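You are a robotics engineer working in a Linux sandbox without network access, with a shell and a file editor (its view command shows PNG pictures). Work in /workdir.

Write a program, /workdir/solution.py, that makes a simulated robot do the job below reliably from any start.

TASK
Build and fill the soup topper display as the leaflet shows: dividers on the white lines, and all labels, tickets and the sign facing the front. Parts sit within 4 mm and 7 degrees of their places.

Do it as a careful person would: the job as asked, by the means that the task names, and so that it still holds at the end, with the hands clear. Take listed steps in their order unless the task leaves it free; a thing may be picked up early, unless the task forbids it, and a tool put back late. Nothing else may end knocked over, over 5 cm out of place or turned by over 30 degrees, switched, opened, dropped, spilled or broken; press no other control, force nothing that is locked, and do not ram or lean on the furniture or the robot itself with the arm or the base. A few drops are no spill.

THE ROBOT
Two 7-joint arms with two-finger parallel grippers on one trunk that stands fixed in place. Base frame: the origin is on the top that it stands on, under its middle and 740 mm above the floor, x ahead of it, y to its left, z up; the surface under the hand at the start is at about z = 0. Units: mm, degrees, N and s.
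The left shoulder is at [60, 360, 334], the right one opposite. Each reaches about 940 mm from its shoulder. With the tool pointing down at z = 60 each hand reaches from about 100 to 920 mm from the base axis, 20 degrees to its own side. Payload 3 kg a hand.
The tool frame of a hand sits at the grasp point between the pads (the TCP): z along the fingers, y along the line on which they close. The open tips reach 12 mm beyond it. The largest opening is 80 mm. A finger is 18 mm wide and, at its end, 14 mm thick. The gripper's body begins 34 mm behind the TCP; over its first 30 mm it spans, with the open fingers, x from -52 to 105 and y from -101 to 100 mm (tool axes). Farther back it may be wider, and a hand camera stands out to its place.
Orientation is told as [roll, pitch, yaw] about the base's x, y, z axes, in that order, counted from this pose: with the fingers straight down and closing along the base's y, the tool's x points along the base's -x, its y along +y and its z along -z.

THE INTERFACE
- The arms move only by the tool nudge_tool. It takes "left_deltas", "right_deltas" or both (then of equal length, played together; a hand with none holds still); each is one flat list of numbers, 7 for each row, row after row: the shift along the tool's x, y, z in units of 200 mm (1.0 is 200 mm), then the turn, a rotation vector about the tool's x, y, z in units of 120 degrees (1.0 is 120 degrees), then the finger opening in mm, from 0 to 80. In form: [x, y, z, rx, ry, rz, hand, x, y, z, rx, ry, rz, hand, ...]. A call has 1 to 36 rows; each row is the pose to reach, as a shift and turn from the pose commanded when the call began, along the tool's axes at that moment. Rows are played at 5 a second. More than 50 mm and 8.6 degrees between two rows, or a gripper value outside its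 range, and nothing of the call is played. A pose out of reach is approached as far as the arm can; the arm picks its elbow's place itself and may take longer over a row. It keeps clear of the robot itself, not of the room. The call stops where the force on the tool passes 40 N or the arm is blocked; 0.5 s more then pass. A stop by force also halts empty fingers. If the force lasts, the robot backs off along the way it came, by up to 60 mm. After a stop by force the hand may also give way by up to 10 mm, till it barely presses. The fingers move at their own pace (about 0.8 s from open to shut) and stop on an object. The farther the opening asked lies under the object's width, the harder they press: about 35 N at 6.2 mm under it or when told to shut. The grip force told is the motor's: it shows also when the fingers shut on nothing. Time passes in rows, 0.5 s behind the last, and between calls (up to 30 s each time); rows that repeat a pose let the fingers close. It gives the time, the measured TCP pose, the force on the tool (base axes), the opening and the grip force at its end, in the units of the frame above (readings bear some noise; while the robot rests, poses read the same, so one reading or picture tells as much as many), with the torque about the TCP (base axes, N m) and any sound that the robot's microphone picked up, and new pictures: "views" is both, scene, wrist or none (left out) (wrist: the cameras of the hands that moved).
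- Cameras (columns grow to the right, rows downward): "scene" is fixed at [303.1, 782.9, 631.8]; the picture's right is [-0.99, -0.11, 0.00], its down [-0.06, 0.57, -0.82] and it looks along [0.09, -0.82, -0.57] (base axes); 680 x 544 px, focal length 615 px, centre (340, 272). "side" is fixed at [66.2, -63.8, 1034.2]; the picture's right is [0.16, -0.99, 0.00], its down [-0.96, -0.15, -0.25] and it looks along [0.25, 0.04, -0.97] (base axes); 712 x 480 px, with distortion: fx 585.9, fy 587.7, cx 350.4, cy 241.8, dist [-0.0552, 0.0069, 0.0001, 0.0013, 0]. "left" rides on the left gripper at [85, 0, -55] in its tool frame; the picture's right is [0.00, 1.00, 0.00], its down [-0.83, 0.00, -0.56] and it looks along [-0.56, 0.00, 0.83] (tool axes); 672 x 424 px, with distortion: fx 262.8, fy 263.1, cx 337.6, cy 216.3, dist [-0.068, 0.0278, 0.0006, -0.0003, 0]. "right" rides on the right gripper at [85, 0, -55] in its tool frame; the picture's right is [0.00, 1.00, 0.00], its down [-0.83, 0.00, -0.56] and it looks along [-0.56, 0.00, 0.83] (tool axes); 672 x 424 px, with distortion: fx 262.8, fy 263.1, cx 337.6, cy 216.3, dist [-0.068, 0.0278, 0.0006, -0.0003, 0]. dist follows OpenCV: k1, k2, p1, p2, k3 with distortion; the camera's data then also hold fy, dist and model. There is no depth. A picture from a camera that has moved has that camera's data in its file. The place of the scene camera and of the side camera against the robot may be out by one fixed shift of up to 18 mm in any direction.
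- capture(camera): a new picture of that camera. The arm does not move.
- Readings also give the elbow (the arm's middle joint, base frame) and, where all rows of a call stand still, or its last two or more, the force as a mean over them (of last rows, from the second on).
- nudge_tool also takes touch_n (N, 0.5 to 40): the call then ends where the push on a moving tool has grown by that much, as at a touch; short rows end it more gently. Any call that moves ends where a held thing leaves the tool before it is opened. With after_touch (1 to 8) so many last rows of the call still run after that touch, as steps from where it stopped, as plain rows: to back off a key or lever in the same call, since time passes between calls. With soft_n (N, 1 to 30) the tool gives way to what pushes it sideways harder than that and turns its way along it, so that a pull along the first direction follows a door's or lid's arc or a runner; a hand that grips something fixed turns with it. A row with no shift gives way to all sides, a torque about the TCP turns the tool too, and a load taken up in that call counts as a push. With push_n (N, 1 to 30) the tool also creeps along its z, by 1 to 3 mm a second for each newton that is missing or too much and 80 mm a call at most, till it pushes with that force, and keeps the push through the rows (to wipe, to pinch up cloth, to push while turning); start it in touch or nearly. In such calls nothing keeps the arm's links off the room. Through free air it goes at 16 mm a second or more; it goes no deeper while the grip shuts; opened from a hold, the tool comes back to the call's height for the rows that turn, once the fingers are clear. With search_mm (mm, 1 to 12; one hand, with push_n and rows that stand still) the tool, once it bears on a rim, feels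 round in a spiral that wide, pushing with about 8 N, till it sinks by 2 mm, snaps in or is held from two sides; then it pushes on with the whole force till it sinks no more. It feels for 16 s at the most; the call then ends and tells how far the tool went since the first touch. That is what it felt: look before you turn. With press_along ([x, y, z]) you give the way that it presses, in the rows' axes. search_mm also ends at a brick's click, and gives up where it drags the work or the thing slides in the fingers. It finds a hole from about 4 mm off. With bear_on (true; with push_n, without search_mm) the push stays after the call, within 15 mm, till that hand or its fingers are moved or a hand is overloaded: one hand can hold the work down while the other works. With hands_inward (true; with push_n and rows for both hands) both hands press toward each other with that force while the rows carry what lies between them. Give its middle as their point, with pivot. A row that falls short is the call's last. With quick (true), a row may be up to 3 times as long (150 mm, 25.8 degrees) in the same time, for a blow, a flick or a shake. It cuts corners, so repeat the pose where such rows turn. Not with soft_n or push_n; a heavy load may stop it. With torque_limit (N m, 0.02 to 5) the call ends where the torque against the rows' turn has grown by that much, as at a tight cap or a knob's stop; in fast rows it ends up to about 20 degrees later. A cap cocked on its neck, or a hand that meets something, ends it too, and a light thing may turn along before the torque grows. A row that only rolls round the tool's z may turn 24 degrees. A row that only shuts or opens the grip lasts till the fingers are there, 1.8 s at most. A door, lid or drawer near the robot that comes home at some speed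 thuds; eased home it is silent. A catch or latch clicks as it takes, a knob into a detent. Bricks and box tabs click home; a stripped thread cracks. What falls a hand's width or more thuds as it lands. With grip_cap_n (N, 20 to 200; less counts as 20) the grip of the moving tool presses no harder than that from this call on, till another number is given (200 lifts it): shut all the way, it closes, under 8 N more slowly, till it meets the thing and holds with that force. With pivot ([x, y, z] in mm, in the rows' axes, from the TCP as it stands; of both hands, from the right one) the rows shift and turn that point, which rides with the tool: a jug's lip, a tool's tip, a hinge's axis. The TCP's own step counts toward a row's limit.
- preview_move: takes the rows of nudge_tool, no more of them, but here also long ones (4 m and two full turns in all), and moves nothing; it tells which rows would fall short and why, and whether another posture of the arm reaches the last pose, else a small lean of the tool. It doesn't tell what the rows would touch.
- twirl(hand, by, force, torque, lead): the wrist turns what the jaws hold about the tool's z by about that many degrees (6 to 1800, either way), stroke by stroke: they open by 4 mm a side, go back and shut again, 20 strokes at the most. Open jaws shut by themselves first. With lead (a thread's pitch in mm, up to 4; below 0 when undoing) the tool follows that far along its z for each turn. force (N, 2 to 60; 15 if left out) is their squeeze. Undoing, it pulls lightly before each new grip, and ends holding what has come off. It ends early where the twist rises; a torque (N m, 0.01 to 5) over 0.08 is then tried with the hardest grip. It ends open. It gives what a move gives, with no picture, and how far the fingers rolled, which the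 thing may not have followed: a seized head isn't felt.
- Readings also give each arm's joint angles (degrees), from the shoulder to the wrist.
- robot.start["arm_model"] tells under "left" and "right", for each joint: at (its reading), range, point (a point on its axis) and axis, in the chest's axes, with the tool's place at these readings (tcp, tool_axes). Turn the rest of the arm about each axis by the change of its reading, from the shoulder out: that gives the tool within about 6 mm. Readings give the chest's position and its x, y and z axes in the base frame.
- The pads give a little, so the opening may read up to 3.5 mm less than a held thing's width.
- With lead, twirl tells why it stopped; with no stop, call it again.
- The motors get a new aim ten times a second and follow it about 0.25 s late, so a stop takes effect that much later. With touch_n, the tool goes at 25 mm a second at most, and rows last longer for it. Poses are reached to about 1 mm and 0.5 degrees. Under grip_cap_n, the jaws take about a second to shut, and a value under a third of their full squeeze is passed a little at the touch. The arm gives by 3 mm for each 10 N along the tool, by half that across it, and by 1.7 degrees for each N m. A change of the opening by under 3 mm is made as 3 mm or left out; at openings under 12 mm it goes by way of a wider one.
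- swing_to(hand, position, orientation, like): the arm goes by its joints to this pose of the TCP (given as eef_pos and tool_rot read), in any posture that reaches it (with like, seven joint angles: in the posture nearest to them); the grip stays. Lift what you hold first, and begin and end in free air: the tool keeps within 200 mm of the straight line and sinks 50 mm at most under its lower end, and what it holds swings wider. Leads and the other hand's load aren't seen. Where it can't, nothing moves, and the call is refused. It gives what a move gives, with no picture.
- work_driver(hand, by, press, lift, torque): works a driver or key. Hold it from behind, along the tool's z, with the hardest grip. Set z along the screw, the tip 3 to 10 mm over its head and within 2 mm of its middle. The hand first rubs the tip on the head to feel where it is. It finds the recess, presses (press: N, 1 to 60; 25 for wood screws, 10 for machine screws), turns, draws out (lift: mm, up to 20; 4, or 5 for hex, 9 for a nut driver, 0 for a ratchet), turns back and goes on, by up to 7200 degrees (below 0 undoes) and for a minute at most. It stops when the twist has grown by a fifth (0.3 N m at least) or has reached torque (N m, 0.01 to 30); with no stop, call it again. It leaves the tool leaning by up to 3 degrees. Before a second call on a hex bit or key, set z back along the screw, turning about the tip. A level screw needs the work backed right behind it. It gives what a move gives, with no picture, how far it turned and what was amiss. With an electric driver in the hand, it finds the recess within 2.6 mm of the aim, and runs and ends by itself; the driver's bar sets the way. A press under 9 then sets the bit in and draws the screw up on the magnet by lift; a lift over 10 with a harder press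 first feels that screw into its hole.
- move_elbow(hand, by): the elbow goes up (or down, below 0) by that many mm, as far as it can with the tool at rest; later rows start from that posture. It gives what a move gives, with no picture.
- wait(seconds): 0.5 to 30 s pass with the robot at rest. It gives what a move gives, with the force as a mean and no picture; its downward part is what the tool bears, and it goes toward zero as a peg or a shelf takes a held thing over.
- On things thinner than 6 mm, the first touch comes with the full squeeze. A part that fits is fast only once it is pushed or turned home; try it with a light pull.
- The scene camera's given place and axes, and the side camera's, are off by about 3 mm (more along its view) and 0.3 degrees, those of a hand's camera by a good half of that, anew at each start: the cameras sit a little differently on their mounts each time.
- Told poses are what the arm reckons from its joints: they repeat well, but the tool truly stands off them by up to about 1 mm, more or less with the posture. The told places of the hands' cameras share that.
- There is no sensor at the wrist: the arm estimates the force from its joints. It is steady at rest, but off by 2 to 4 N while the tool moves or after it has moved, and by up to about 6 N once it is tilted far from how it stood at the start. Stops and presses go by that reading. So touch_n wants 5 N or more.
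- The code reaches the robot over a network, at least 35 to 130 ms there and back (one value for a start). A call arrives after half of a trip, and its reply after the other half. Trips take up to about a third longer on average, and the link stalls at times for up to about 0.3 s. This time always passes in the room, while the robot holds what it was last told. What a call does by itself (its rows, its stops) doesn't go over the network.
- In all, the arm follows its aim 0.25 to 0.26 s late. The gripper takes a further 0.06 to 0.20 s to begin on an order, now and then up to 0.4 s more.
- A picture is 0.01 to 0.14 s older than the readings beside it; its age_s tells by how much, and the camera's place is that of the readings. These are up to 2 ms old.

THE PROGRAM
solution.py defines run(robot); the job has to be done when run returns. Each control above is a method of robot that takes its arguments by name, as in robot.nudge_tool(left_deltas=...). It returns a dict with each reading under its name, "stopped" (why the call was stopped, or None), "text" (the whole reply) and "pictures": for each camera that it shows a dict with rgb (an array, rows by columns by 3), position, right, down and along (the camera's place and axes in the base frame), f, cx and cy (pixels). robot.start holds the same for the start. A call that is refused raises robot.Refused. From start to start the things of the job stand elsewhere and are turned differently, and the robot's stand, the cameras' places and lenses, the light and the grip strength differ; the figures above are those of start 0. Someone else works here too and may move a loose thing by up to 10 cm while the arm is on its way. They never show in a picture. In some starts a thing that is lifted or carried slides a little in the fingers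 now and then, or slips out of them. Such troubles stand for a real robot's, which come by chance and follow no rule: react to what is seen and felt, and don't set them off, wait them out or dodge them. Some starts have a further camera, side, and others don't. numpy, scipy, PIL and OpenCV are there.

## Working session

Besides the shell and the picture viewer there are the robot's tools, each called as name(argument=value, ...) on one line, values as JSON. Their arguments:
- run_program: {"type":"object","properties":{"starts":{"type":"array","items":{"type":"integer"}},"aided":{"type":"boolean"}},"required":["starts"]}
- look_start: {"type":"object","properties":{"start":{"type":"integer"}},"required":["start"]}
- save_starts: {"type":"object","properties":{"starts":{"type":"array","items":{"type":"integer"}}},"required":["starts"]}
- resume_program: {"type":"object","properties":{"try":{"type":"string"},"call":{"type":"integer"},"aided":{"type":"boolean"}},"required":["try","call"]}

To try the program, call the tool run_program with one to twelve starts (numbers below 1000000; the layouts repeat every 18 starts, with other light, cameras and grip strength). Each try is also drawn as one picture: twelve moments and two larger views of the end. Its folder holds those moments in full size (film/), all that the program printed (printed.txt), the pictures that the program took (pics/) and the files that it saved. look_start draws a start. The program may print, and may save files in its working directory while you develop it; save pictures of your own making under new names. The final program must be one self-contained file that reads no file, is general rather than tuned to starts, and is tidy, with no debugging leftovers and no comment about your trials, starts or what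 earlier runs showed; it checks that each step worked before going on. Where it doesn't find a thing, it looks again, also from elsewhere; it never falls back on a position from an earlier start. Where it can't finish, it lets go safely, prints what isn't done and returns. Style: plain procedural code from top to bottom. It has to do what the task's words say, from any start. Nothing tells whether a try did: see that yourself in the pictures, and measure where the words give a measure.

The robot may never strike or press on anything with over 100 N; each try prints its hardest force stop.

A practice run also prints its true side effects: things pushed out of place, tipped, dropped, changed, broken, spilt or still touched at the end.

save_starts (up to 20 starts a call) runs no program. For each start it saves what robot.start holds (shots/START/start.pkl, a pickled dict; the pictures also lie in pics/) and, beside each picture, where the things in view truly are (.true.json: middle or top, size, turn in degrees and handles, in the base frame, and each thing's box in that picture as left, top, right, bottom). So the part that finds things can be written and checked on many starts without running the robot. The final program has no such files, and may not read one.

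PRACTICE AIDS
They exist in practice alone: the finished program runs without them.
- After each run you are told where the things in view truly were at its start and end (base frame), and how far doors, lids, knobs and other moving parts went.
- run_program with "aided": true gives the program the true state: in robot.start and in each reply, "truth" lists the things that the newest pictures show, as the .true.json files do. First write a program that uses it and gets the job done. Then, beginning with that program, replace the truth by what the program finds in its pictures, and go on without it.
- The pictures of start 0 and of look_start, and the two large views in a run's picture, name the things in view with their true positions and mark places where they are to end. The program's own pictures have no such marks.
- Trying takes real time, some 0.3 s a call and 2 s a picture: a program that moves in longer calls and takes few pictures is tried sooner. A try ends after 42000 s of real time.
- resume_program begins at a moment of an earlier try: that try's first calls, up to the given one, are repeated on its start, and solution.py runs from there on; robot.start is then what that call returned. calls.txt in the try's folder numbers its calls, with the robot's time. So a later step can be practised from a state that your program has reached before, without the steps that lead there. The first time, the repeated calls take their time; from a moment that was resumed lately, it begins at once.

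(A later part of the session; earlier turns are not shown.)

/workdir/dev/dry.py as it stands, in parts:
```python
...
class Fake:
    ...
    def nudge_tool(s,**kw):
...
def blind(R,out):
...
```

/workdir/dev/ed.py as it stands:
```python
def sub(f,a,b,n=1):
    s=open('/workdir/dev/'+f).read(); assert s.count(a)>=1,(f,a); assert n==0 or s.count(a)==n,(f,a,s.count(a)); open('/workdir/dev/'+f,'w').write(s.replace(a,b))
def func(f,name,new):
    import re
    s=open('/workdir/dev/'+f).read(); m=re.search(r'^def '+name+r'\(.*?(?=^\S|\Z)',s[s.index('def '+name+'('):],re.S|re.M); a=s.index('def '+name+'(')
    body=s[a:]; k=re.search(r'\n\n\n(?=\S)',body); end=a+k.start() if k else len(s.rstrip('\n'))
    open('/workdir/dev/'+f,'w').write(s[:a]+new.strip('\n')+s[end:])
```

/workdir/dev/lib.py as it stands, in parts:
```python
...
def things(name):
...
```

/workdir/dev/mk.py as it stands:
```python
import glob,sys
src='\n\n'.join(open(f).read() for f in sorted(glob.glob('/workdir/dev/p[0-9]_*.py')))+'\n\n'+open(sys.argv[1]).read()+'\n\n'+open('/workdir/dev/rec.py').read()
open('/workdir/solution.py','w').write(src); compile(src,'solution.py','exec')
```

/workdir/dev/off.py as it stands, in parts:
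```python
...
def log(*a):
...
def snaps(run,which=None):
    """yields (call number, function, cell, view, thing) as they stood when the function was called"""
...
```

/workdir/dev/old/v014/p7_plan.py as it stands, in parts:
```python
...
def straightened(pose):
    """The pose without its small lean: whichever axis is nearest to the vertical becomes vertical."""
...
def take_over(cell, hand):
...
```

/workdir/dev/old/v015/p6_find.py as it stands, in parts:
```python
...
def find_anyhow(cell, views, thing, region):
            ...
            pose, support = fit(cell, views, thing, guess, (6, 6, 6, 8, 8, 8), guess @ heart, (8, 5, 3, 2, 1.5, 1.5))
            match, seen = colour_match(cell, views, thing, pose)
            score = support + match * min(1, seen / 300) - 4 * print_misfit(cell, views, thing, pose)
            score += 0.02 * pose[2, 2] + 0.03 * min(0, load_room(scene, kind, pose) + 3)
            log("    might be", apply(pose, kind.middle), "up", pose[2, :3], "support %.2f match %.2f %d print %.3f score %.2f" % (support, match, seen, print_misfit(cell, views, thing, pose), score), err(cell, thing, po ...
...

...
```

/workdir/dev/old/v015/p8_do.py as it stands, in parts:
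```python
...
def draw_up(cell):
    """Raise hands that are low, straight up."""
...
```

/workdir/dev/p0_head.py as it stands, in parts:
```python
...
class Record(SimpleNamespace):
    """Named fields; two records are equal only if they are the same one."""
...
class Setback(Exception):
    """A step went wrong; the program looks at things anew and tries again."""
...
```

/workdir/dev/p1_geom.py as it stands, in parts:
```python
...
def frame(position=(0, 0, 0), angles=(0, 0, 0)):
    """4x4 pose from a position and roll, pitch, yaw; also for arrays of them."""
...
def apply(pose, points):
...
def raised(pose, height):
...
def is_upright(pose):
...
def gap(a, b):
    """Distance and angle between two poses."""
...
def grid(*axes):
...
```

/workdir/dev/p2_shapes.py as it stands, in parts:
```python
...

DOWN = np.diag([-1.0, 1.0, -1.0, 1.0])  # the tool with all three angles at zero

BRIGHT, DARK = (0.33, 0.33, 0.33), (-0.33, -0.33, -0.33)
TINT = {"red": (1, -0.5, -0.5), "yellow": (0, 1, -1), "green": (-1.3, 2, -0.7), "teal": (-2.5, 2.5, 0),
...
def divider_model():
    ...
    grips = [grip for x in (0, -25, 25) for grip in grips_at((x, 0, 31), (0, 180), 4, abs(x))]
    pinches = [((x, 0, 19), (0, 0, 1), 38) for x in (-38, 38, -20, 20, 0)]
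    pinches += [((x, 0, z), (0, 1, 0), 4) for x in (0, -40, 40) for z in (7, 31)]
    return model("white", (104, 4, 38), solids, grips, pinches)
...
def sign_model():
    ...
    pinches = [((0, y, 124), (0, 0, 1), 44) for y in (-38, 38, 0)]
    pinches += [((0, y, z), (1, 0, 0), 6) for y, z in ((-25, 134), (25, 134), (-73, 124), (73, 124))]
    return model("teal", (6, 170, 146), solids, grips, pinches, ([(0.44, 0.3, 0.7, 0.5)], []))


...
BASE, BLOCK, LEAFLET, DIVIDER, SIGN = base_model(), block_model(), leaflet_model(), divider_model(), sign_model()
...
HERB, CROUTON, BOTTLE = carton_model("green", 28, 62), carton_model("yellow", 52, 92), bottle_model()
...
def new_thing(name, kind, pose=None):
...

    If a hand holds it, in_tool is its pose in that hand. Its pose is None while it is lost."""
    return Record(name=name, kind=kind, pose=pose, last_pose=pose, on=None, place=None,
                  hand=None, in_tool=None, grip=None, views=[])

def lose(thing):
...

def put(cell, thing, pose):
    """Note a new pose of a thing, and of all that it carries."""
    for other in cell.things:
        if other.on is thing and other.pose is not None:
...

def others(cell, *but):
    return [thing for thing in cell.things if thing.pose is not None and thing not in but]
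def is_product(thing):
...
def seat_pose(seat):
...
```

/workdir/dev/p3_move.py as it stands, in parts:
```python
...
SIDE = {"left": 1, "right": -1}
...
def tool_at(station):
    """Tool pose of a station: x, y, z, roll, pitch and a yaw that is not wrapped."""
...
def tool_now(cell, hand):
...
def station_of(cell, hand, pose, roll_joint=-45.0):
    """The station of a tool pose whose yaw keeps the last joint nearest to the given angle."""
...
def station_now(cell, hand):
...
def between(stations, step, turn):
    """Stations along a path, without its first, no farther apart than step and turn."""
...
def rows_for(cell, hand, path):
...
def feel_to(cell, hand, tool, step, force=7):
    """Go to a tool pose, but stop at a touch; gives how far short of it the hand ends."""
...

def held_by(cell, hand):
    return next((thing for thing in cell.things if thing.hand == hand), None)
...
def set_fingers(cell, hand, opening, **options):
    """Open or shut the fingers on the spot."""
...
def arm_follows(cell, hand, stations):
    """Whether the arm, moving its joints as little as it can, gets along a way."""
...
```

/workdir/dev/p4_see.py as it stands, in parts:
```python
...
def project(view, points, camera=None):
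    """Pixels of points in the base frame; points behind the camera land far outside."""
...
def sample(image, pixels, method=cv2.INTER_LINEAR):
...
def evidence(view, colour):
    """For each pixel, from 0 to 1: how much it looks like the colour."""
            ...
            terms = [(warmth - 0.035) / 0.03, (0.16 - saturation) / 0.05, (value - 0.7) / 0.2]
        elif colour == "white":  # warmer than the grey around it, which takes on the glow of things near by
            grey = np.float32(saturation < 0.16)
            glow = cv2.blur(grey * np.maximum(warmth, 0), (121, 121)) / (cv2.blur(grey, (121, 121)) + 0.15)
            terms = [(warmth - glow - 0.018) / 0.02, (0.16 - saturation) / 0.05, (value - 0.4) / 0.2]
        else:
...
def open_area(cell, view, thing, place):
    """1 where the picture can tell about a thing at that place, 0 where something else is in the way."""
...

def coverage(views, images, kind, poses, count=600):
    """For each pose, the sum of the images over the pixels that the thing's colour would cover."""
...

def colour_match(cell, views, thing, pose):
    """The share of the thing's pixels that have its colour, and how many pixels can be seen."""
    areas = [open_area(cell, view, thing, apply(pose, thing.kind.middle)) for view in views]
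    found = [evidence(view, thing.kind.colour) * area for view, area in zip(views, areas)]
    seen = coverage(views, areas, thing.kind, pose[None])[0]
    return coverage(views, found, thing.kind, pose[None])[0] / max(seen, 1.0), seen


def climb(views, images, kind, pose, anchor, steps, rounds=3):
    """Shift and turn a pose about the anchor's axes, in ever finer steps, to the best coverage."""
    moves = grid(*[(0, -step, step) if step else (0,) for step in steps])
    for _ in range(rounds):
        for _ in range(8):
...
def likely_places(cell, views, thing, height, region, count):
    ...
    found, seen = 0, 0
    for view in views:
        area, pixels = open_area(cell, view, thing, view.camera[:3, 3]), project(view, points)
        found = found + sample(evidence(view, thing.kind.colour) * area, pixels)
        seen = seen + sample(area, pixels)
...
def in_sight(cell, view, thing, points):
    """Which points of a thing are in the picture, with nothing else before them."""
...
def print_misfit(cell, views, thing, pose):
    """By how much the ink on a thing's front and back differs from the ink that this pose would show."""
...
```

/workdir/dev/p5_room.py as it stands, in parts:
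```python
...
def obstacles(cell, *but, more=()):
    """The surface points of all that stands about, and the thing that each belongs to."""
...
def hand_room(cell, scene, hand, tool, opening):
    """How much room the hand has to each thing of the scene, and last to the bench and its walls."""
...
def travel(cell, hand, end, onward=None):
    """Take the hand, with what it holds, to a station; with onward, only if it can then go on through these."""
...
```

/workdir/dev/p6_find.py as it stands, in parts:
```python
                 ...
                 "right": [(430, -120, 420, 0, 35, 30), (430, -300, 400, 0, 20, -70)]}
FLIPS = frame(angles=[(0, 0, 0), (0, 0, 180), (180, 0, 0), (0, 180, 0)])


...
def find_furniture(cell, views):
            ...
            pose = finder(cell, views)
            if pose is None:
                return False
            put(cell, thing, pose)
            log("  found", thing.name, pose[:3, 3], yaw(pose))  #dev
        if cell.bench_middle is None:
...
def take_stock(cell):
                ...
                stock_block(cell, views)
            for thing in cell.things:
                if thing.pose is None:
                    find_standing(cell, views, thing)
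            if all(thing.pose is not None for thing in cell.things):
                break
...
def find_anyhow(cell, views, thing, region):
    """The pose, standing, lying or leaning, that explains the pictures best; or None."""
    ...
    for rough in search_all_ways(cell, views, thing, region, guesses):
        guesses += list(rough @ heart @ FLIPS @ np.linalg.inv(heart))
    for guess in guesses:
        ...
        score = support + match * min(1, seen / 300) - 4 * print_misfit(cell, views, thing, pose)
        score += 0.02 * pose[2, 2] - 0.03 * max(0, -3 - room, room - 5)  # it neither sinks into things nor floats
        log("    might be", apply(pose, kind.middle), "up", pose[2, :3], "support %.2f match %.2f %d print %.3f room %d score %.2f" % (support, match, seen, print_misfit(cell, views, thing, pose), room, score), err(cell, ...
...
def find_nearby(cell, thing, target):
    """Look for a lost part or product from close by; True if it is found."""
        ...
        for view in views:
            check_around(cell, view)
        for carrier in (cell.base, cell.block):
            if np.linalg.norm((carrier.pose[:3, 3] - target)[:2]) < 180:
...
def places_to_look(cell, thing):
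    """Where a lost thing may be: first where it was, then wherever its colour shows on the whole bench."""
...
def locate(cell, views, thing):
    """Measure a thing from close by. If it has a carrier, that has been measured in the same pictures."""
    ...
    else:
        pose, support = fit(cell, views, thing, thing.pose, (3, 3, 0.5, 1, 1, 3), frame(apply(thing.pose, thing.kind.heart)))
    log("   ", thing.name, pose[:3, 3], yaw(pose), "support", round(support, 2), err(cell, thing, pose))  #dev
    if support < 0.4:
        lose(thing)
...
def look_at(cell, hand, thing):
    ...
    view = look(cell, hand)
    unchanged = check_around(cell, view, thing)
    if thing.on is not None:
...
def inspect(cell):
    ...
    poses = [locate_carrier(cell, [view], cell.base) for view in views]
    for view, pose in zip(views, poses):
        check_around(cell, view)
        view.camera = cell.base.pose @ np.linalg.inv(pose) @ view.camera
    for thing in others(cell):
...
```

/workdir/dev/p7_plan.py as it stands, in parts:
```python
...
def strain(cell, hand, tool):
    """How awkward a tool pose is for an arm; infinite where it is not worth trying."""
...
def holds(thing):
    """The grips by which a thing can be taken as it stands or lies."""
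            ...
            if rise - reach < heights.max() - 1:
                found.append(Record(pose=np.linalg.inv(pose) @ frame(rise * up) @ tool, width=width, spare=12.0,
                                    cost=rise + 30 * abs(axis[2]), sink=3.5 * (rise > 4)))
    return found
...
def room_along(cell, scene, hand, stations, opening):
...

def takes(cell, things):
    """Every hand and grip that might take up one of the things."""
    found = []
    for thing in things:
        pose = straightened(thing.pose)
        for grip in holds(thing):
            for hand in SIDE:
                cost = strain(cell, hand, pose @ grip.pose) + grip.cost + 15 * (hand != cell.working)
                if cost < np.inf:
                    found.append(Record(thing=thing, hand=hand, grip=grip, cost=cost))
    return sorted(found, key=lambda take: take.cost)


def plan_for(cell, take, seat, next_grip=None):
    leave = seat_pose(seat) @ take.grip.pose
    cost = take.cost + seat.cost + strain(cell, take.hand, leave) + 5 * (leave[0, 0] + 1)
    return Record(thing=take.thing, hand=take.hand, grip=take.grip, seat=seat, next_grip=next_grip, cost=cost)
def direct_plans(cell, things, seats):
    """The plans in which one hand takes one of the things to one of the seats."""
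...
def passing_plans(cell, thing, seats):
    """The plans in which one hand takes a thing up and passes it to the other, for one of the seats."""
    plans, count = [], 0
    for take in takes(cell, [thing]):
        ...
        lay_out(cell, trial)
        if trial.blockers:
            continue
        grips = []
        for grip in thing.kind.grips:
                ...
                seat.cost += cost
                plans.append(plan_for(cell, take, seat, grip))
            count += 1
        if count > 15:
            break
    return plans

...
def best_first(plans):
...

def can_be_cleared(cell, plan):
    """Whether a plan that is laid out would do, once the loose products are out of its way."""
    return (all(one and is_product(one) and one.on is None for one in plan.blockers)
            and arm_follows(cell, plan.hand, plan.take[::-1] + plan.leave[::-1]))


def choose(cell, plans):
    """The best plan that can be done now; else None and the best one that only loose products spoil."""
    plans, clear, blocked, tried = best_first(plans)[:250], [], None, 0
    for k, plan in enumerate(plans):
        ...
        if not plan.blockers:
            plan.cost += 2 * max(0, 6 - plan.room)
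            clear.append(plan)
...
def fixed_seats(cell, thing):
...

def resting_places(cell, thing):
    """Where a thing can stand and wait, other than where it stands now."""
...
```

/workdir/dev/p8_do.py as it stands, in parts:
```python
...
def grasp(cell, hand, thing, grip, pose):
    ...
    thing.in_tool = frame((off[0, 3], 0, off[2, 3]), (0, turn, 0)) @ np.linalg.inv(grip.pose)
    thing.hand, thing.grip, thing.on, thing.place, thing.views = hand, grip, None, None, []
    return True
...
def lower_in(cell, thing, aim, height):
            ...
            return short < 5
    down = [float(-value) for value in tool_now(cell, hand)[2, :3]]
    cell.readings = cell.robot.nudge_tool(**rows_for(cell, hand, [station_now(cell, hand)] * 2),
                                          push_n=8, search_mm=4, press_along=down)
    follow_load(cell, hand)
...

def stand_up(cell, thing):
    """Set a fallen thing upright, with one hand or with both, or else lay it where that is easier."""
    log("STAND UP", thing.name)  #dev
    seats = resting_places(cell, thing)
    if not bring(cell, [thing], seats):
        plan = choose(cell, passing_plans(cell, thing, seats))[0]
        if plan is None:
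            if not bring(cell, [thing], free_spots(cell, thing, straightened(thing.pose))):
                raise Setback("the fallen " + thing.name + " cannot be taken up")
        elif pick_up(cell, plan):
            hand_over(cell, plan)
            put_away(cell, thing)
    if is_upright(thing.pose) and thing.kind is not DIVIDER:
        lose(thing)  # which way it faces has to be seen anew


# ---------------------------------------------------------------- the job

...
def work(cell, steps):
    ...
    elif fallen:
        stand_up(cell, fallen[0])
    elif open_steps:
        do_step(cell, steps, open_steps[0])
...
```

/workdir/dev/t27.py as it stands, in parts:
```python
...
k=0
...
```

```bash
cd /workdir/dev && python3 - <<'E'
from ed import *
sub('p4_see.py','''        elif colour == "white":  # warmer than the grey around it, which takes on the glow of things near by
''','''        elif colour == "white":  # bright, or in shade warmer than the grey around it with its glow from other things
''')
sub('p4_see.py','''            terms = [(warmth - glow - 0.018) / 0.02, (0.16 - saturation) / 0.05, (value - 0.4) / 0.2]''','''            terms = [(warmth - glow - 0.018) / 0.02 + np.maximum(value - 1.35, 0) / 0.2,
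                     (0.22 - saturation) / 0.08, (value - 0.4) / 0.2]''')
func('p4_see.py','colour_match','''
def colour_match(cell, views, thing, pose):
    """The share of the thing's pixels that have its colour, and how many pixels can be seen."""
    spots, found, seen = thing.kind.spots, 0.0, 0.0
    points, normals = apply(pose, spots[:, :3]), spots[:, 3:6] @ pose[:3, :3].T
    for view in views:
        pixels, area = project(view, points)[None], open_area(cell, view, thing, apply(pose, thing.kind.middle))
        sizes = spots[:, 6] * pixel_scale(view, points, normals) * sample(area, pixels)[0]
        sizes *= in_sight(cell, view, thing, points)
        found, seen = found + sizes @ sample(evidence(view, thing.kind.colour), pixels)[0], seen + sizes.sum()
    return found / max(seen, 1.0), seen
''')
func('p4_see.py','coverage','''
def pixel_scale(view, points, normals):
    """How many pixels a square millimetre of surface covers at each point."""
    rays = view.camera[:3, 3] - points
    return np.maximum((rays * normals).sum(-1), 0) / np.linalg.norm(rays, axis=-1) ** 3 * view.lens[0] ** 2


def coverage(views, images, kind, poses, count=600):
    """For each pose, the sum of the images over the pixels that the thing's colour would cover."""
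    spots, turned = kind.spots[:count], poses[:, :3, :3].transpose(0, 2, 1)
    points, normals = spots[:, :3] @ turned + poses[:, None, :3, 3], spots[:, 3:6] @ turned
    total = sum(sample(image, project(view, points)) * pixel_scale(view, points, normals)
                for view, image in zip(views, images))
    return total @ spots[:, 6] * len(kind.spots) / len(spots)
''')
func('p6_find.py','check_around','''
def check_around(cell, views, *but):
    """Notice products on the bench that are no longer where they were; True if all are."""
    moved = []
    for thing in others(cell, *but):
        if is_product(thing) and thing.on is None and thing.hand is None:
            match, seen = colour_match(cell, views, thing, thing.pose)
            if match < 0.5 and seen > 300:
                log("  not there any more:", thing.name, thing.pose[:3, 3], round(match, 2), int(seen))  #dev
                moved.append(thing)
    for thing in moved:
        lose(thing)
    return not moved
''')
sub('p6_find.py','''        for view in views:
            check_around(cell, view)
        for carrier in''','''        for carrier in''')
sub('p6_find.py','''        if pose is None:
            return False
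        target, looked_at''','''        if pose is None:
            check_around(cell, views)
            return False
        target, looked_at''')
sub('p6_find.py','''    put(cell, thing, pose)
    thing.views = views
''','''    put(cell, thing, settled(thing.kind, pose))
    thing.views = views
    check_around(cell, views, thing)
''')
sub('p6_find.py','check_around(cell, view, thing)','check_around(cell, [view], thing)')
sub('p6_find.py','''    for view, pose in zip(views, poses):
        check_around(cell, view)
''','''    check_around(cell, views)
    for view, pose in zip(views, poses):
''')
sub('p6_find.py','''    for thing in cell.things:
        if thing.pose is None and not any(find_nearby(cell, thing, place) for place in places_to_look(cell, thing)):
            raise Setback("the " + thing.name + " is not to be seen")
''','''    for thing in lost:
        if thing.pose is None and not any(find_nearby(cell, thing, place) for place in places_to_look(cell, thing)):
            raise Setback("the " + thing.name + " is not to be seen")
    if any(thing.pose is None for thing in cell.things):
        raise Setback("more things have moved")
''')
sub('p6_find.py','''frame(apply(thing.pose, thing.kind.heart)))
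''','''frame(apply(thing.pose, thing.kind.heart)))
        pose = settled(thing.kind, pose)
''')
sub('p2_shapes.py','''def others(cell''','''def settled(kind, pose):
    """The pose let down on the bench, if it is just above it."""
    lowest = apply(pose, kind.cloud)[:, 2].min()
    return raised(pose, -lowest) if lowest < 5 else pose


def others(cell''')
E
cat > t33.py <<'E'
# print misfit of the four flips, wherever a standing carton or ticket was measured:  RUN...
import off; from off import *
for run in sys.argv[1:]:
  for n,f,cell,v,t in snaps(run):
    if f=='find_anyhow' and t.kind.prints:
        for o in cell.things:
            if o.pose is None and o is not t: o.pose=o.last_pose
        p=find_anyhow(cell,cell.views,t,*cell.args[0]); V=cell.views
    elif f=='locate' and t.kind in (HERB,CROUTON) and t.on is None: locate(cell,cell.views,t); p=t.pose; V=cell.views
    else: continue
    if p is None: continue
    h=frame(t.kind.heart); print(run,n,f[:4],t.name,p[2,2].round(1),['%.3f'%print_misfit(cell,V,t,p@h@F@np.linalg.inv(h)) for F in FLIPS],err(cell,t,p))
E
export OMP_NUM_THREADS=1; python3 t33.py 016_start3 016_start6 015_start0 015_start12 | tr -d "'"; python3 t27.py 016_start10 3
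```

```text
016_start3 150 loca crouton carton 1.0 [-0.005, 0.070, 0.025, 0.051] ERR [-0.6, -0.2, -0.0] -0.4 tilt 0.0/0
016_start3 176 find crouton carton 1.0 [-0.010, 0.070, 0.018, 0.058] ERR [-0.0, -0.1, 1.3] -1.0 tilt 0.1/0
016_start3 194 find crouton carton 1.0 [-0.001, 0.054, 0.025, 0.044] ERR [-0.3, 0.3, 0.7] -0.5 tilt 0.1/0
016_start6 355 find green ticket 1.0 [0.045, 0.144, 0.067, 0.149] ERR [-0.4, -0.3, 1.6] -0.1 tilt 0.8/0
015_start0 199 loca herb carton 1.0 [0.000, 0.000, 0.000, 0.000] ERR [0.5, -0.5, -0.0] -179.8 tilt 0.0/0
015_start0 218 loca herb carton 1.0 [0.000, 0.000, 0.000, 0.000] ERR [0.3, 1.7, -0.0] 0.2 tilt 0.0/0
015_start0 230 loca herb carton 1.0 [-0.055, 0.038, 0.034, 0.014] ERR [1.5, 0.8, -0.0] -0.2 tilt 0.0/0
015_start0 259 loca herb carton 1.0 [-0.040, 0.049, 0.046, 0.025] ERR [-0.3, 0.1, -0.0] 0.2 tilt 0.0/0
015_start0 283 loca crouton carton 1.0 [0.023, 0.015, 0.047, 0.021] ERR [-0.7, 0.6, -0.0] -0.0 tilt 0.0/0
015_start0 302 loca crouton carton 1.0 [0.006, 0.011, 0.043, 0.017] ERR [0.2, -0.9, -0.0] -0.0 tilt 0.0/0
015_start0 312 loca crouton carton 1.0 [0.010, 0.010, 0.043, 0.015] ERR [0.1, -0.5, -0.0] -0.0 tilt 0.0/0
015_start0 339 loca crouton carton 1.0 [0.015, 0.014, 0.042, 0.021] ERR [-0.7, 0.7, -0.0] 0.5 tilt 0.0/0
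015_start0 357 loca crouton carton 1.0 [0.006, 0.010, 0.040, 0.017] ERR [-0.6, -0.9, -0.0] 0.5 tilt 0.0/0
015_start0 367 loca crouton carton 1.0 [0.006, 0.010, 0.040, 0.017] ERR [-0.7, -0.7, -0.0] 0.3 tilt 0.0/0
015_start12 237 loca herb carton 1.0 [-0.038, 0.060, 0.046, 0.032] ERR [0.4, -1.2, -0.0] -0.2 tilt 0.0/0
015_start12 260 loca herb carton 1.0 [-0.028, 0.050, 0.040, 0.035] ERR [-0.3, 0.8, -0.0] 0.4 tilt 0.0/0
015_start12 283 loca crouton carton 1.0 [0.006, 0.009, 0.038, 0.017] ERR [0.1, -0.9, -0.0] 0.2 tilt 0.0/0
015_start12 317 loca crouton carton 1.0 [0.000, 0.000, 0.000, 0.000] ERR [0.3, -0.5, -0.0] 0.3 tilt 0.0/0
65 divider ([349.0, 39.0, 39.0], [-0.2, 0.5, 0.8], 'ERR [-0.7, -0.4, -0.0] 7.4 tilt 33.3/34') 4s
107 divider None 4s
124 divider ([350.0, 39.0, 39.0], [-0.2, 0.5, 0.8], 'ERR [-0.4, -0.4, 0.1] 7.4 tilt 33.6/34') 4s
```

```bash
cd /workdir/dev && python3 - <<'E'
from ed import *
sub('p6_find.py','0.02 * pose[2, 2] -','0.03 * pose[2, 2] -')
sub('p6_find.py','''    log("   ", thing.name, pose[:3, 3], yaw(pose), "support", round(support, 2), err(cell, thing, pose))  #dev
    if support < 0.4:''','''    match, seen = colour_match(cell, views, thing, pose)
    log("   ", thing.name, pose[:3, 3], yaw(pose), "support %.2f match %.2f %d" % (support, match, seen), err(cell, thing, pose))  #dev
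    if support < 0.4 or (is_product(thing) and match < 0.4 and seen > 300):''')
# more places to pinch
sub('p2_shapes.py','''    pinches = [((x, 0, 19), (0, 0, 1), 38) for x in (-38, 38, -20, 20, 0)]
    pinches += [((x, 0, z), (0, 1, 0), 4) for x in (0, -40, 40) for z in (7, 31)]''','''    pinches = [((x, 0, 19), (0, 0, 1), 38) for x in (-34, 34, -46, 46, -20, 20, 0)]
    pinches += [((x, 0, z), (0, 1, 0), 4) for x in (0, -22, 22, -44, 44) for z in (7, 31)]''')
sub('p2_shapes.py','''(-73, 124), (73, 124))]
''','''(-73, 124), (73, 124))]
    pinches += [((0, y, 75), (0, 1, 0), 8) for y in (-60, 60)]
''')
sub('p2_shapes.py','''    If a hand holds it, in_tool is its pose in that hand. Its pose is None while it is lost."""''','''    If a hand holds it, in_tool is its pose in that hand. Its pose is None while it is lost.
    misses are the tool poses at which the fingers have failed to get it."""''')
sub('p2_shapes.py','grip=None, views=[])','grip=None, views=[], misses=[])')
sub('p7_plan.py','''width=width, spare=12.0,
                                    cost=rise + 30 * abs(axis[2]), sink=3.5 * (rise > 4)))''','''width=width, spare=10.0,
                                    cost=rise + 30 * abs(axis[2]), sink=5 * (rise > 4)))''')
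func('p7_plan.py','takes','''
def takes(cell, things):
    """Every hand and grip that might take up one of the things."""
    found = []
    for thing in things:
        pose = straightened(thing.pose)
        for grip in holds(thing):
            tool = pose @ grip.pose
            missed = sum(np.linalg.norm((tool - miss)[:3, 3]) < 15 and abs(tool[:3, 1] @ miss[:3, 1]) > 0.8
                         for miss in thing.misses)
            for hand in SIDE:
                cost = strain(cell, hand, tool) + grip.cost + 15 * (hand != cell.working) + 60 * missed
                if cost < np.inf and (is_upright(pose) or not missed):
                    found.append(Record(thing=thing, hand=hand, grip=grip, cost=cost))
    return sorted(found, key=lambda take: take.cost)
''')
func('p7_plan.py','can_be_cleared','''
def can_be_cleared(cell, plan):
    """Whether a plan that is laid out would do, once loose products are out of its way.

    For a fallen thing, whatever else stands in the way may be moved too."""
    fallen = not is_upright(plan.thing.pose)
    return (all(one and one.kind.grips and (fallen or is_product(one) and one.on is None) for one in plan.blockers)
            and arm_follows(cell, plan.hand, plan.take[::-1] + plan.leave[::-1]))
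''')
sub('p7_plan.py','''else None and the best one that only loose products spoil."""''','''else None and the best one for which room can be made."""''')
sub('p7_plan.py','plan.cost += 2 * max(0, 6 - plan.room)','plan.cost += 2 * max(0, 6 - plan.room) + 20 * max(0, 2 - plan.room)')
func('p7_plan.py','resting_places','''
def resting_places(cell, thing, avoid=()):
    """Where a thing can stand and wait, other than where it stands now and away from the stations to avoid."""
    if is_product(thing):
        return free_spots(cell, thing, avoid=avoid)
    stands = thing.hand is None and is_upright(thing.pose)
    seats = [seat for seat in fixed_seats(cell, thing) if not stands or gap(seat_pose(seat), thing.pose)[0] > 15]
    for seat in seats:
        seat.cost += sum(max(0, 170 - np.linalg.norm(seat_pose(seat)[:2, 3] - station[:2])) for station in avoid)
    return seats
''')
sub('p7_plan.py','''        if trial.blockers:
            continue
''','''        if trial.blockers and not can_be_cleared(cell, trial):
            continue
''')
sub('p7_plan.py','''                plans.append(plan_for(cell, take, seat, grip))
            count += 1
        if count > 15:
            break
''','''                plans.append(plan_for(cell, take, seat, grip))
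            counts[bool(trial.blockers)] += 1
        if counts[False] > 15:
            break
''')
sub('p7_plan.py','plans, count = [], 0','plans, counts = [], {False: 0, True: 0}')
sub('p7_plan.py','if trial.blockers and not can_be_cleared(cell, trial):','if trial.blockers and (counts[True] > 2 or not can_be_cleared(cell, trial)):')
open('p7_plan.py','a').write('''

def drags(cell, thing):
    """Hands and ways to draw a fallen thing by its top to where it has more room, the best first."""
    cloud, heart = apply(thing.pose, thing.kind.cloud), apply(thing.pose, thing.kind.heart)
    scene, lowest = obstacles(cell, thing), cloud[:, 2].min()
    tip = np.r_[heart[:2], cloud[np.linalg.norm((cloud - heart)[:, :2], axis=1) < 14, 2].max() + 12]
    raised_parts, found = cKDTree(scene.points[scene.points[:, 2] > lowest + 2, :2]), []
    for bearing, length in grid(np.arange(16) * np.pi / 8, (25, 45, 80, 120)[:4 if lowest < 5 else 2]):
        shift = length * np.array([np.cos(bearing), np.sin(bearing), 0])
        rooms = np.array([raised_parts.query((cloud + shift * k / 5)[:, :2])[0].min() for k in range(1, 6)])
        for hand in SIDE:
            for turn in range(0, 360, 45):
                start, end = frame([tip, tip + shift], (0, 0, turn)) @ DOWN
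                cost = length / 20 - min(rooms[-1], 40) + 10 * np.sum(rooms < 3)
                cost += (strain(cell, hand, start) + strain(cell, hand, end)) / 10
                stations = [station_of(cell, hand, tool) for tool in (raised(start, 30), start, end, raised(end, 60))]
                found.append(Record(hand=hand, stations=stations, cost=cost))
    return (drag for drag in best_first(found) if room_along(cell, scene, drag.hand, drag.stations, 0).min() > -1.5)
''')
sub('p8_do.py','''        lose(thing)
        raise Setback("the fingers missed the " + thing.name)
''','''        thing.misses.append(there)
        lose(thing)
        raise Setback("the fingers missed the " + thing.name)
''')
sub('p8_do.py','''    thing.hand, thing.grip, thing.on, thing.place, thing.views = hand, grip, None, None, []''','''    thing.hand, thing.grip, thing.on, thing.place, thing.views, thing.misses = hand, grip, None, None, [], []''')
func('p8_do.py','bring','''
def make_room(cell, blocked):
    """Move a thing that stands in the way of a plan, or one that stands in its way in turn; False if none can be."""
    plan, avoid = None, []
    while plan is None and blocked is not None and len(avoid) < 6:
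        thing, avoid = blocked.blockers[0], avoid + [blocked.take[2], blocked.leave[2]]
        log("aside:", thing.name, thing.pose[:3, 3])  #dev
        plan, blocked = choose(cell, direct_plans(cell, [thing], resting_places(cell, thing, avoid)))
    return carry_out(cell, plan)


def carry_out(cell, plan):
    """Do as a plan tells; False if there is none."""
    if plan is not None and pick_up(cell, plan):
        if plan.next_grip is None:
            set_down(cell, plan.thing, plan.seat)
        else:
            hand_over(cell, plan)
            put_away(cell, plan.thing)
    return plan is not None


def bring(cell, things, seats):
    """Take one of the things to one of the seats, or make room for that; False if no hand can do either."""
    plan, blocked = choose(cell, direct_plans(cell, things, seats))
    return carry_out(cell, plan) or make_room(cell, blocked)


def drag_clear(cell, thing):
    """Put the shut fingers on a fallen thing and draw it to where it has more room; False if no hand can."""
    for drag in islice(drags(cell, thing), 20):
        hand, (above, start, end, up) = drag.hand, drag.stations
        take_over(cell, hand)
        cell.opening[hand] = 0.0
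        try:
            travel(cell, hand, above, onward=[start, end, up])
        except NoWay:
            continue
        log("DRAG", thing.name, hand, start, end, drag.cost)  #dev
        set_fingers(cell, hand, 0)
        lose(thing)
        thing.misses, thing.last_pose = [], frame(end[:3] - start[:3]) @ thing.last_pose
        feel_to(cell, hand, raised(tool_at(start), -8), 3)
        here = station_now(cell, hand)
        cell.readings = cell.robot.nudge_tool(**rows_for(cell, hand, between([here, here + end - start], 8, 5)), push_n=7)
        log("  dragged", station_now(cell, hand), cell.readings[hand + "_ft_force"])  #dev
        draw_up(cell)
        return True
    return False
''')
func('p8_do.py','stand_up','''
def stand_up(cell, thing):
    """One move towards having a fallen thing upright; False if none can be made.

    It is set up with one hand or with both; else it is laid or drawn into the open, or room is made round it."""
    log("STAND UP", thing.name)  #dev
    seats, blocked = resting_places(cell, thing), None
    for planner in (lambda: direct_plans(cell, [thing], seats), lambda: passing_plans(cell, thing, seats),
                    lambda: direct_plans(cell, [thing], free_spots(cell, thing, straightened(thing.pose)))):
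        plan, hindered = choose(cell, planner())
        if carry_out(cell, plan):
            if is_upright(thing.pose) and thing.kind is not DIVIDER:
                lose(thing)  # which way it faces has to be seen anew
            return True
        blocked = blocked or hindered
    return make_room(cell, blocked) or drag_clear(cell, thing)
''')
sub('p8_do.py','''        stand_up(cell, fallen[0])
''','''        if not any(stand_up(cell, thing) for thing in sorted(fallen, key=height_of, reverse=True)):
            raise Setback("the fallen " + fallen[0].name + " cannot be taken up")
''')
sub('p2_shapes.py','''def others(cell''','''def height_of(thing):
    return apply(thing.pose, thing.kind.middle)[2]


def others(cell''')
E
cat > t34.py <<'E'
# dry recovery from a recorded find_anyhow call: RUN:call ... [v]
from dry import *
off.VERB='v' in sys.argv
for a in sys.argv[1:]:
  if a=='v': continue
  run,call=a.split(':')
  for n,f,cell,v,t in snaps(run,'find_anyhow'):
    if n!=int(call): continue
    V=off.VERB; off.VERB=False; p=find_anyhow(cell,cell.views,t,*cell.args[0]); off.VERB=V; put(cell,t,settled(t.kind,p))
    for o in cell.things:
        if o.pose is None: o.pose=o.last_pose
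    R=Fake(int(run.split('start')[1])%18); R.start=cell.robot.start; R.r=dict(cell.readings); cell.robot=R; out=[]; t0=time.time()
    cell.parked={h:tool_now(cell,h)[2,3]>420 for h in SIDE}; cell.working='left' if cell.parked['right'] else 'right'
    blind(R,out); off.lose=lambda t:None
    try: r=off.stand_up(cell,t)
    except Setback as e: r=e
    print(a,t.name,r,out,'%ds'%(time.time()-t0)); break
E
OMP_NUM_THREADS=1 python3 t34.py 016_start10:65 016_start13:38 016_start10:369 v | grep -v "arm cannot\|unwound" | cut -c1-170
```

```text
STAND UP divider
  try divider right [309.7, 27.2, 58.6, -30.2, 0.0, 179.9] [411.4, -78.2, 41.9, -0.1, 14.7, -0.0] width 4 cost 88.7 room 0.5
  try divider right [309.7, 27.2, 58.6, -30.2, 0.0, 179.9] [411.4, -18.2, 41.8, -0.1, 14.7, -0.0] width 4 cost 88.7 room 0.5
  try divider right [309.7, 27.2, 58.6, -30.2, 0.0, 179.9] [269.2, 176.7, 40.6, 0.0, 14.7, 194.5] width 4 cost 98.1 room 0.5
  try divider right [309.7, 27.2, 58.6, -30.2, 0.0, 179.9] [258.7, 217.4, 40.6, 0.0, 14.7, 194.5] width 4 cost 98.1 room 0.5
  try divider right [309.7, 27.2, 58.6, -30.2, 0.0, 179.9] [323.4, -78.2, 42.0, 0.1, 14.6, 180.0] width 4 cost 98.3 room 0.5
  try divider right [309.7, 27.2, 58.6, -30.2, 0.0, 179.9] [323.4, -18.2, 41.8, 0.1, 14.6, 180.0] width 4 cost 98.3 room 0.5
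  try divider right [309.7, 27.2, 58.6, 30.2, 0.0, -0.1] [323.4, -78.2, 42.0, -0.1, -14.6, 0.0] width 4 cost 98.9 room 0.5
  try divider right [309.7, 27.2, 58.6, 30.2, 0.0, -0.1] [323.4, -18.2, 41.8, -0.1, -14.6, 0.0] width 4 cost 98.9 room 0.5
  gripped 4 23.9 [-0.7, 0.5, 0.2]
    off aim [0.0, 0.0, 0.0, -0.0, 0.0, -0.0]
  lowered: short -1.5 lateral [0.0, 0.0] [-0.7, 0.5, 0.2] 4
016_start10:65 divider True ['Rdiv/0'] 10sTraceback (most recent call last):
  File "/workdir/dev/t34.py", line 9, in <module>
    V=off.VERB; off.VERB=False; p=find_anyhow(cell,cell.views,t,*cell.args[0]); off.VERB=V; put(cell,t,settled(t.kind,p))
                                                                                                       ~~~~~~~^^^^^^^^^^
  File "/workdir/dev/p2_shapes.py", line 180, in settled
    lowest = apply(pose, kind.cloud)[:, 2].min()
             ~~~~~^^^^^^^^^^^^^^^^^^
  File "/workdir/dev/p1_geom.py", line 17, in apply
    return np.asarray(points, float) @ pose[:3, :3].T + pose[:3, 3]
                                       ~~~~^^^^^^^^
TypeError: 'NoneType' object is not subscriptable
```

```bash
cd /workdir/dev && python3 - <<'E'
from ed import *
sub('p6_find.py','guesses += list(rough @ heart @ FLIPS @ np.linalg.inv(heart))','guesses += flips_of(kind, rough)')
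sub('p6_find.py','''    put(cell, thing, settled(thing.kind, pose))
''','''    if thing.kind is DIVIDER:  # it looks the same every way round
        pose = min(flips_of(DIVIDER, pose), key=lambda way: (not is_upright(way), sum(gap(way, thing.last_pose))))
    put(cell, thing, settled(thing.kind, pose))
''')
sub('p6_find.py','''FLIPS = frame(angles=[(0, 0, 0), (0, 0, 180), (180, 0, 0), (0, 180, 0)])\n''','')
sub('p2_shapes.py','''three angles at zero
''','''three angles at zero
FLIPS = frame(angles=[(0, 0, 0), (0, 0, 180), (180, 0, 0), (0, 180, 0)])
''')
sub('p2_shapes.py','''def height_of(''','''def flips_of(kind, pose):
    """The four poses in which a thing's coloured part takes up the same room."""
    return list(pose @ frame(kind.heart) @ FLIPS @ frame(-kind.heart))


def height_of(''')
E
export OMP_NUM_THREADS=1; for a in 016_start13:38 016_start10:369; do python3 t34.py $a v | grep -v "arm cannot\|unwound" | cut -c1-170 | tail -12; done
```

```text
STAND UP divider
016_start13:38 divider False [] 63s
STAND UP divider
DRAG divider left [350.0, 42.0, 69.9, 0.0, 0.0, 45.0] [350.0, 87.0, 69.9, 0.0, 0.0, 45.0] 17.3
  dragged [350.0, 87.0, 61.9, 0.0, 0.0, 45.0] [0.1, 0.2, 1.5]
016_start10:369 divider True [] 24s
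```

```bash
cd /workdir/dev && cat > t35.py <<'E'
from dry import *
import cProfile,pstats
for n,f,cell,v,t in snaps('016_start13','find_anyhow'):
    p=find_anyhow(cell,cell.views,t,*cell.args[0]); put(cell,t,settled(t.kind,p)); break
cell.parked={'left':True,'right':False}
scene=obstacles(cell,t); import inspect as I_
off.room_along=lambda *a:np.ones(1)
D=list(drags(cell,t)); 
for d in D[:10]:
    r=np.min([hand_room(cell,scene,d.hand,tool_at(s),0) for s in d.stations],0); print(d.hand,np.int32(d.stations[1]),np.int32(d.stations[2]),round(d.cost),r.min(),([x.name for x in scene.things]+['bench'])[r.argmin()])
print([(x.name,np.int32(x.pose[:2,3]).tolist()) for x in cell.things[:2]])
E
OMP_NUM_THREADS=1 python3 t35.py
```

```text
left [340 163  16   0   0   0] [460 163  16   0   0   0] -13 -26.52403969649822 sign
left [340 163  16   0   0  45] [460 163  16   0   0  45] -13 -26.524039696498193 sign
left [ 340  163   16    0    0 -180] [ 460  163   16    0    0 -179] -13 -26.52403969649822 sign
left [ 340  163   16    0    0 -135] [ 460  163   16    0    0 -135] -13 -26.52403969649822 sign
left [340 163  16   0   0 -90] [460 163  16   0   0 -90] -13 -10.57406920995512 sign
left [340 163  16   0   0 -45] [460 163  16   0   0 -45] -13 -11.732072399625192 sign
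right [340 163  16   0   0   0] [460 163  16   0   0   0] -13 -26.52403969649822 sign
right [340 163  16   0   0  45] [460 163  16   0   0  45] -13 -26.52403969649822 sign
right [340 163  16   0   0  90] [460 163  16   0   0  90] -13 -10.574069209955134 sign
right [340 163  16   0   0 135] [460 163  16   0   0 135] -13 -8.659006837779295 sign
[('base', [367, 8]), ('block', [323, 273])]
```

```bash
cd /workdir/dev && cat >> t35.py <<'E'
t0=time.time(); G=[d for d in D if room_along(cell,scene,d.hand,d.stations,0).min()>-1.5]; print(len(D),len(G),time.time()-t0)
for d in [d for d in D if abs(abs(d.stations[1][5])-90)<1 and np.linalg.norm(d.stations[2]-d.stations[1])<46][:6]:
    r=room_along(cell,scene,d.hand,d.stations,0); print(d.hand,np.int32(d.stations[1]),np.int32(d.stations[2]),round(d.cost),r.min(),([x.name for x in scene.things]+['bench'])[r.argmin()])
E
sed -i 's/^for d in D\[:10\]/for d in D[:0]/' t35.py; OMP_NUM_THREADS=1 python3 t35.py
```

```text
[('base', [367, 8]), ('block', [323, 273])]
980 0 43.99150371551514
left [340 163  16   0   0 -90] [363 153  16   0   0 -90] -13 -5.794173381122576 sign
right [340 163  16   0   0  90] [363 153  16   0   0  89] -13 -5.7941733811225475 sign
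left [340 163  16   0   0 -90] [323 145  16   0   0 -90] -11 -5.760063855046994 sign
right [340 163  16   0   0  90] [323 145  16   0   0  90] -11 -5.760063855047022 sign
left [340 163  16   0   0 -90] [358 145  16   0   0 -90] -10 -5.760063855046994 sign
right [340 163  16   0   0  90] [358 145  16   0   0  90] -10 -5.760063855047022 sign
```

```bash
cd /workdir/dev && python3 - <<'E'
from ed import *
func('p7_plan.py','drags','''
def drags(cell, thing):
    """Hands and ways to draw a fallen thing by its top to where it has more room, the best first."""
    cloud, heart = apply(thing.pose, thing.kind.cloud), apply(thing.pose, thing.kind.heart)
    scene, lowest = obstacles(cell, thing), cloud[:, 2].min()
    top = np.r_[heart[:2], cloud[np.linalg.norm((cloud - heart)[:, :2], axis=1) < 14, 2].max()]
    higher, shifts, found = cKDTree(scene.points[scene.points[:, 2] > lowest + 2, :2]), [], []
    for bearing, length in grid(np.arange(16) * np.pi / 8, (25, 45, 80, 120)[:4 if lowest < 5 else 2]):
        shift = length * np.array([np.cos(bearing), np.sin(bearing), 0])
        rooms = np.array([higher.query((cloud + shift * k / 5)[:, :2])[0].min() for k in range(1, 6)])
        shifts.append(Record(shift=shift, cost=length / 20 - min(rooms[-1], 40) + 10 * np.sum(rooms < 3)))
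    for pitch, turn in grid((0, 20, -20, 35), range(0, 360, 45)):
        start = frame(top + (0, 0, abs(pitch) / 6), (0, pitch, turn)) @ DOWN @ frame((0, 0, -12))
        for hand in SIDE:
            if hand_room(cell, scene, hand, start, 0).min() > -1:
                for way in best_first(shifts)[:12]:
                    tools = (raised(start, 30), start, frame(way.shift) @ start, frame(way.shift + (0, 0, 60)) @ start)
                    found.append(Record(hand=hand, stations=[station_of(cell, hand, tool) for tool in tools],
                                        cost=way.cost + sum(strain(cell, hand, tool) for tool in tools) / 20))
    return (drag for drag in best_first(found) if room_along(cell, scene, drag.hand, drag.stations, 0).min() > -1)
''')
sub('p8_do.py','''between([here, here + end - start], 8, 5)), push_n=7)''','''between([here, here + end - start], 8, 5)),
                                              push_n=7, press_along=straight_down(cell, hand))''')
sub('p8_do.py','''    down = [float(-value) for value in tool_now(cell, hand)[2, :3]]
''','')
sub('p8_do.py','press_along=down)','press_along=straight_down(cell, hand))')
sub('p3_move.py','''def held_by(''','''def straight_down(cell, hand):
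    """Which way is down, in the tool's axes."""
    return (-tool_now(cell, hand)[2, :3]).tolist()


def held_by(''')
E
export OMP_NUM_THREADS=1; for a in 016_start13:38; do python3 t34.py $a v | grep -v "arm cannot\|unwound" | cut -c1-170 | tail -12; done; cd /workdir; python3 dev/mk.py dev/exp_drop.py
```

```text
STAND UP divider
DRAG divider left [340.8, 159.1, 19.0, 0.0, 20.0, -90.0] [363.9, 149.5, 19.0, 0.0, 20.0, -90.0] -10.1
  dragged [363.9, 149.5, 11.0, -0.0, 20.0, -90.0] [0.4, 0.0, -1.4]
016_start13:38 divider True [] 21s
```

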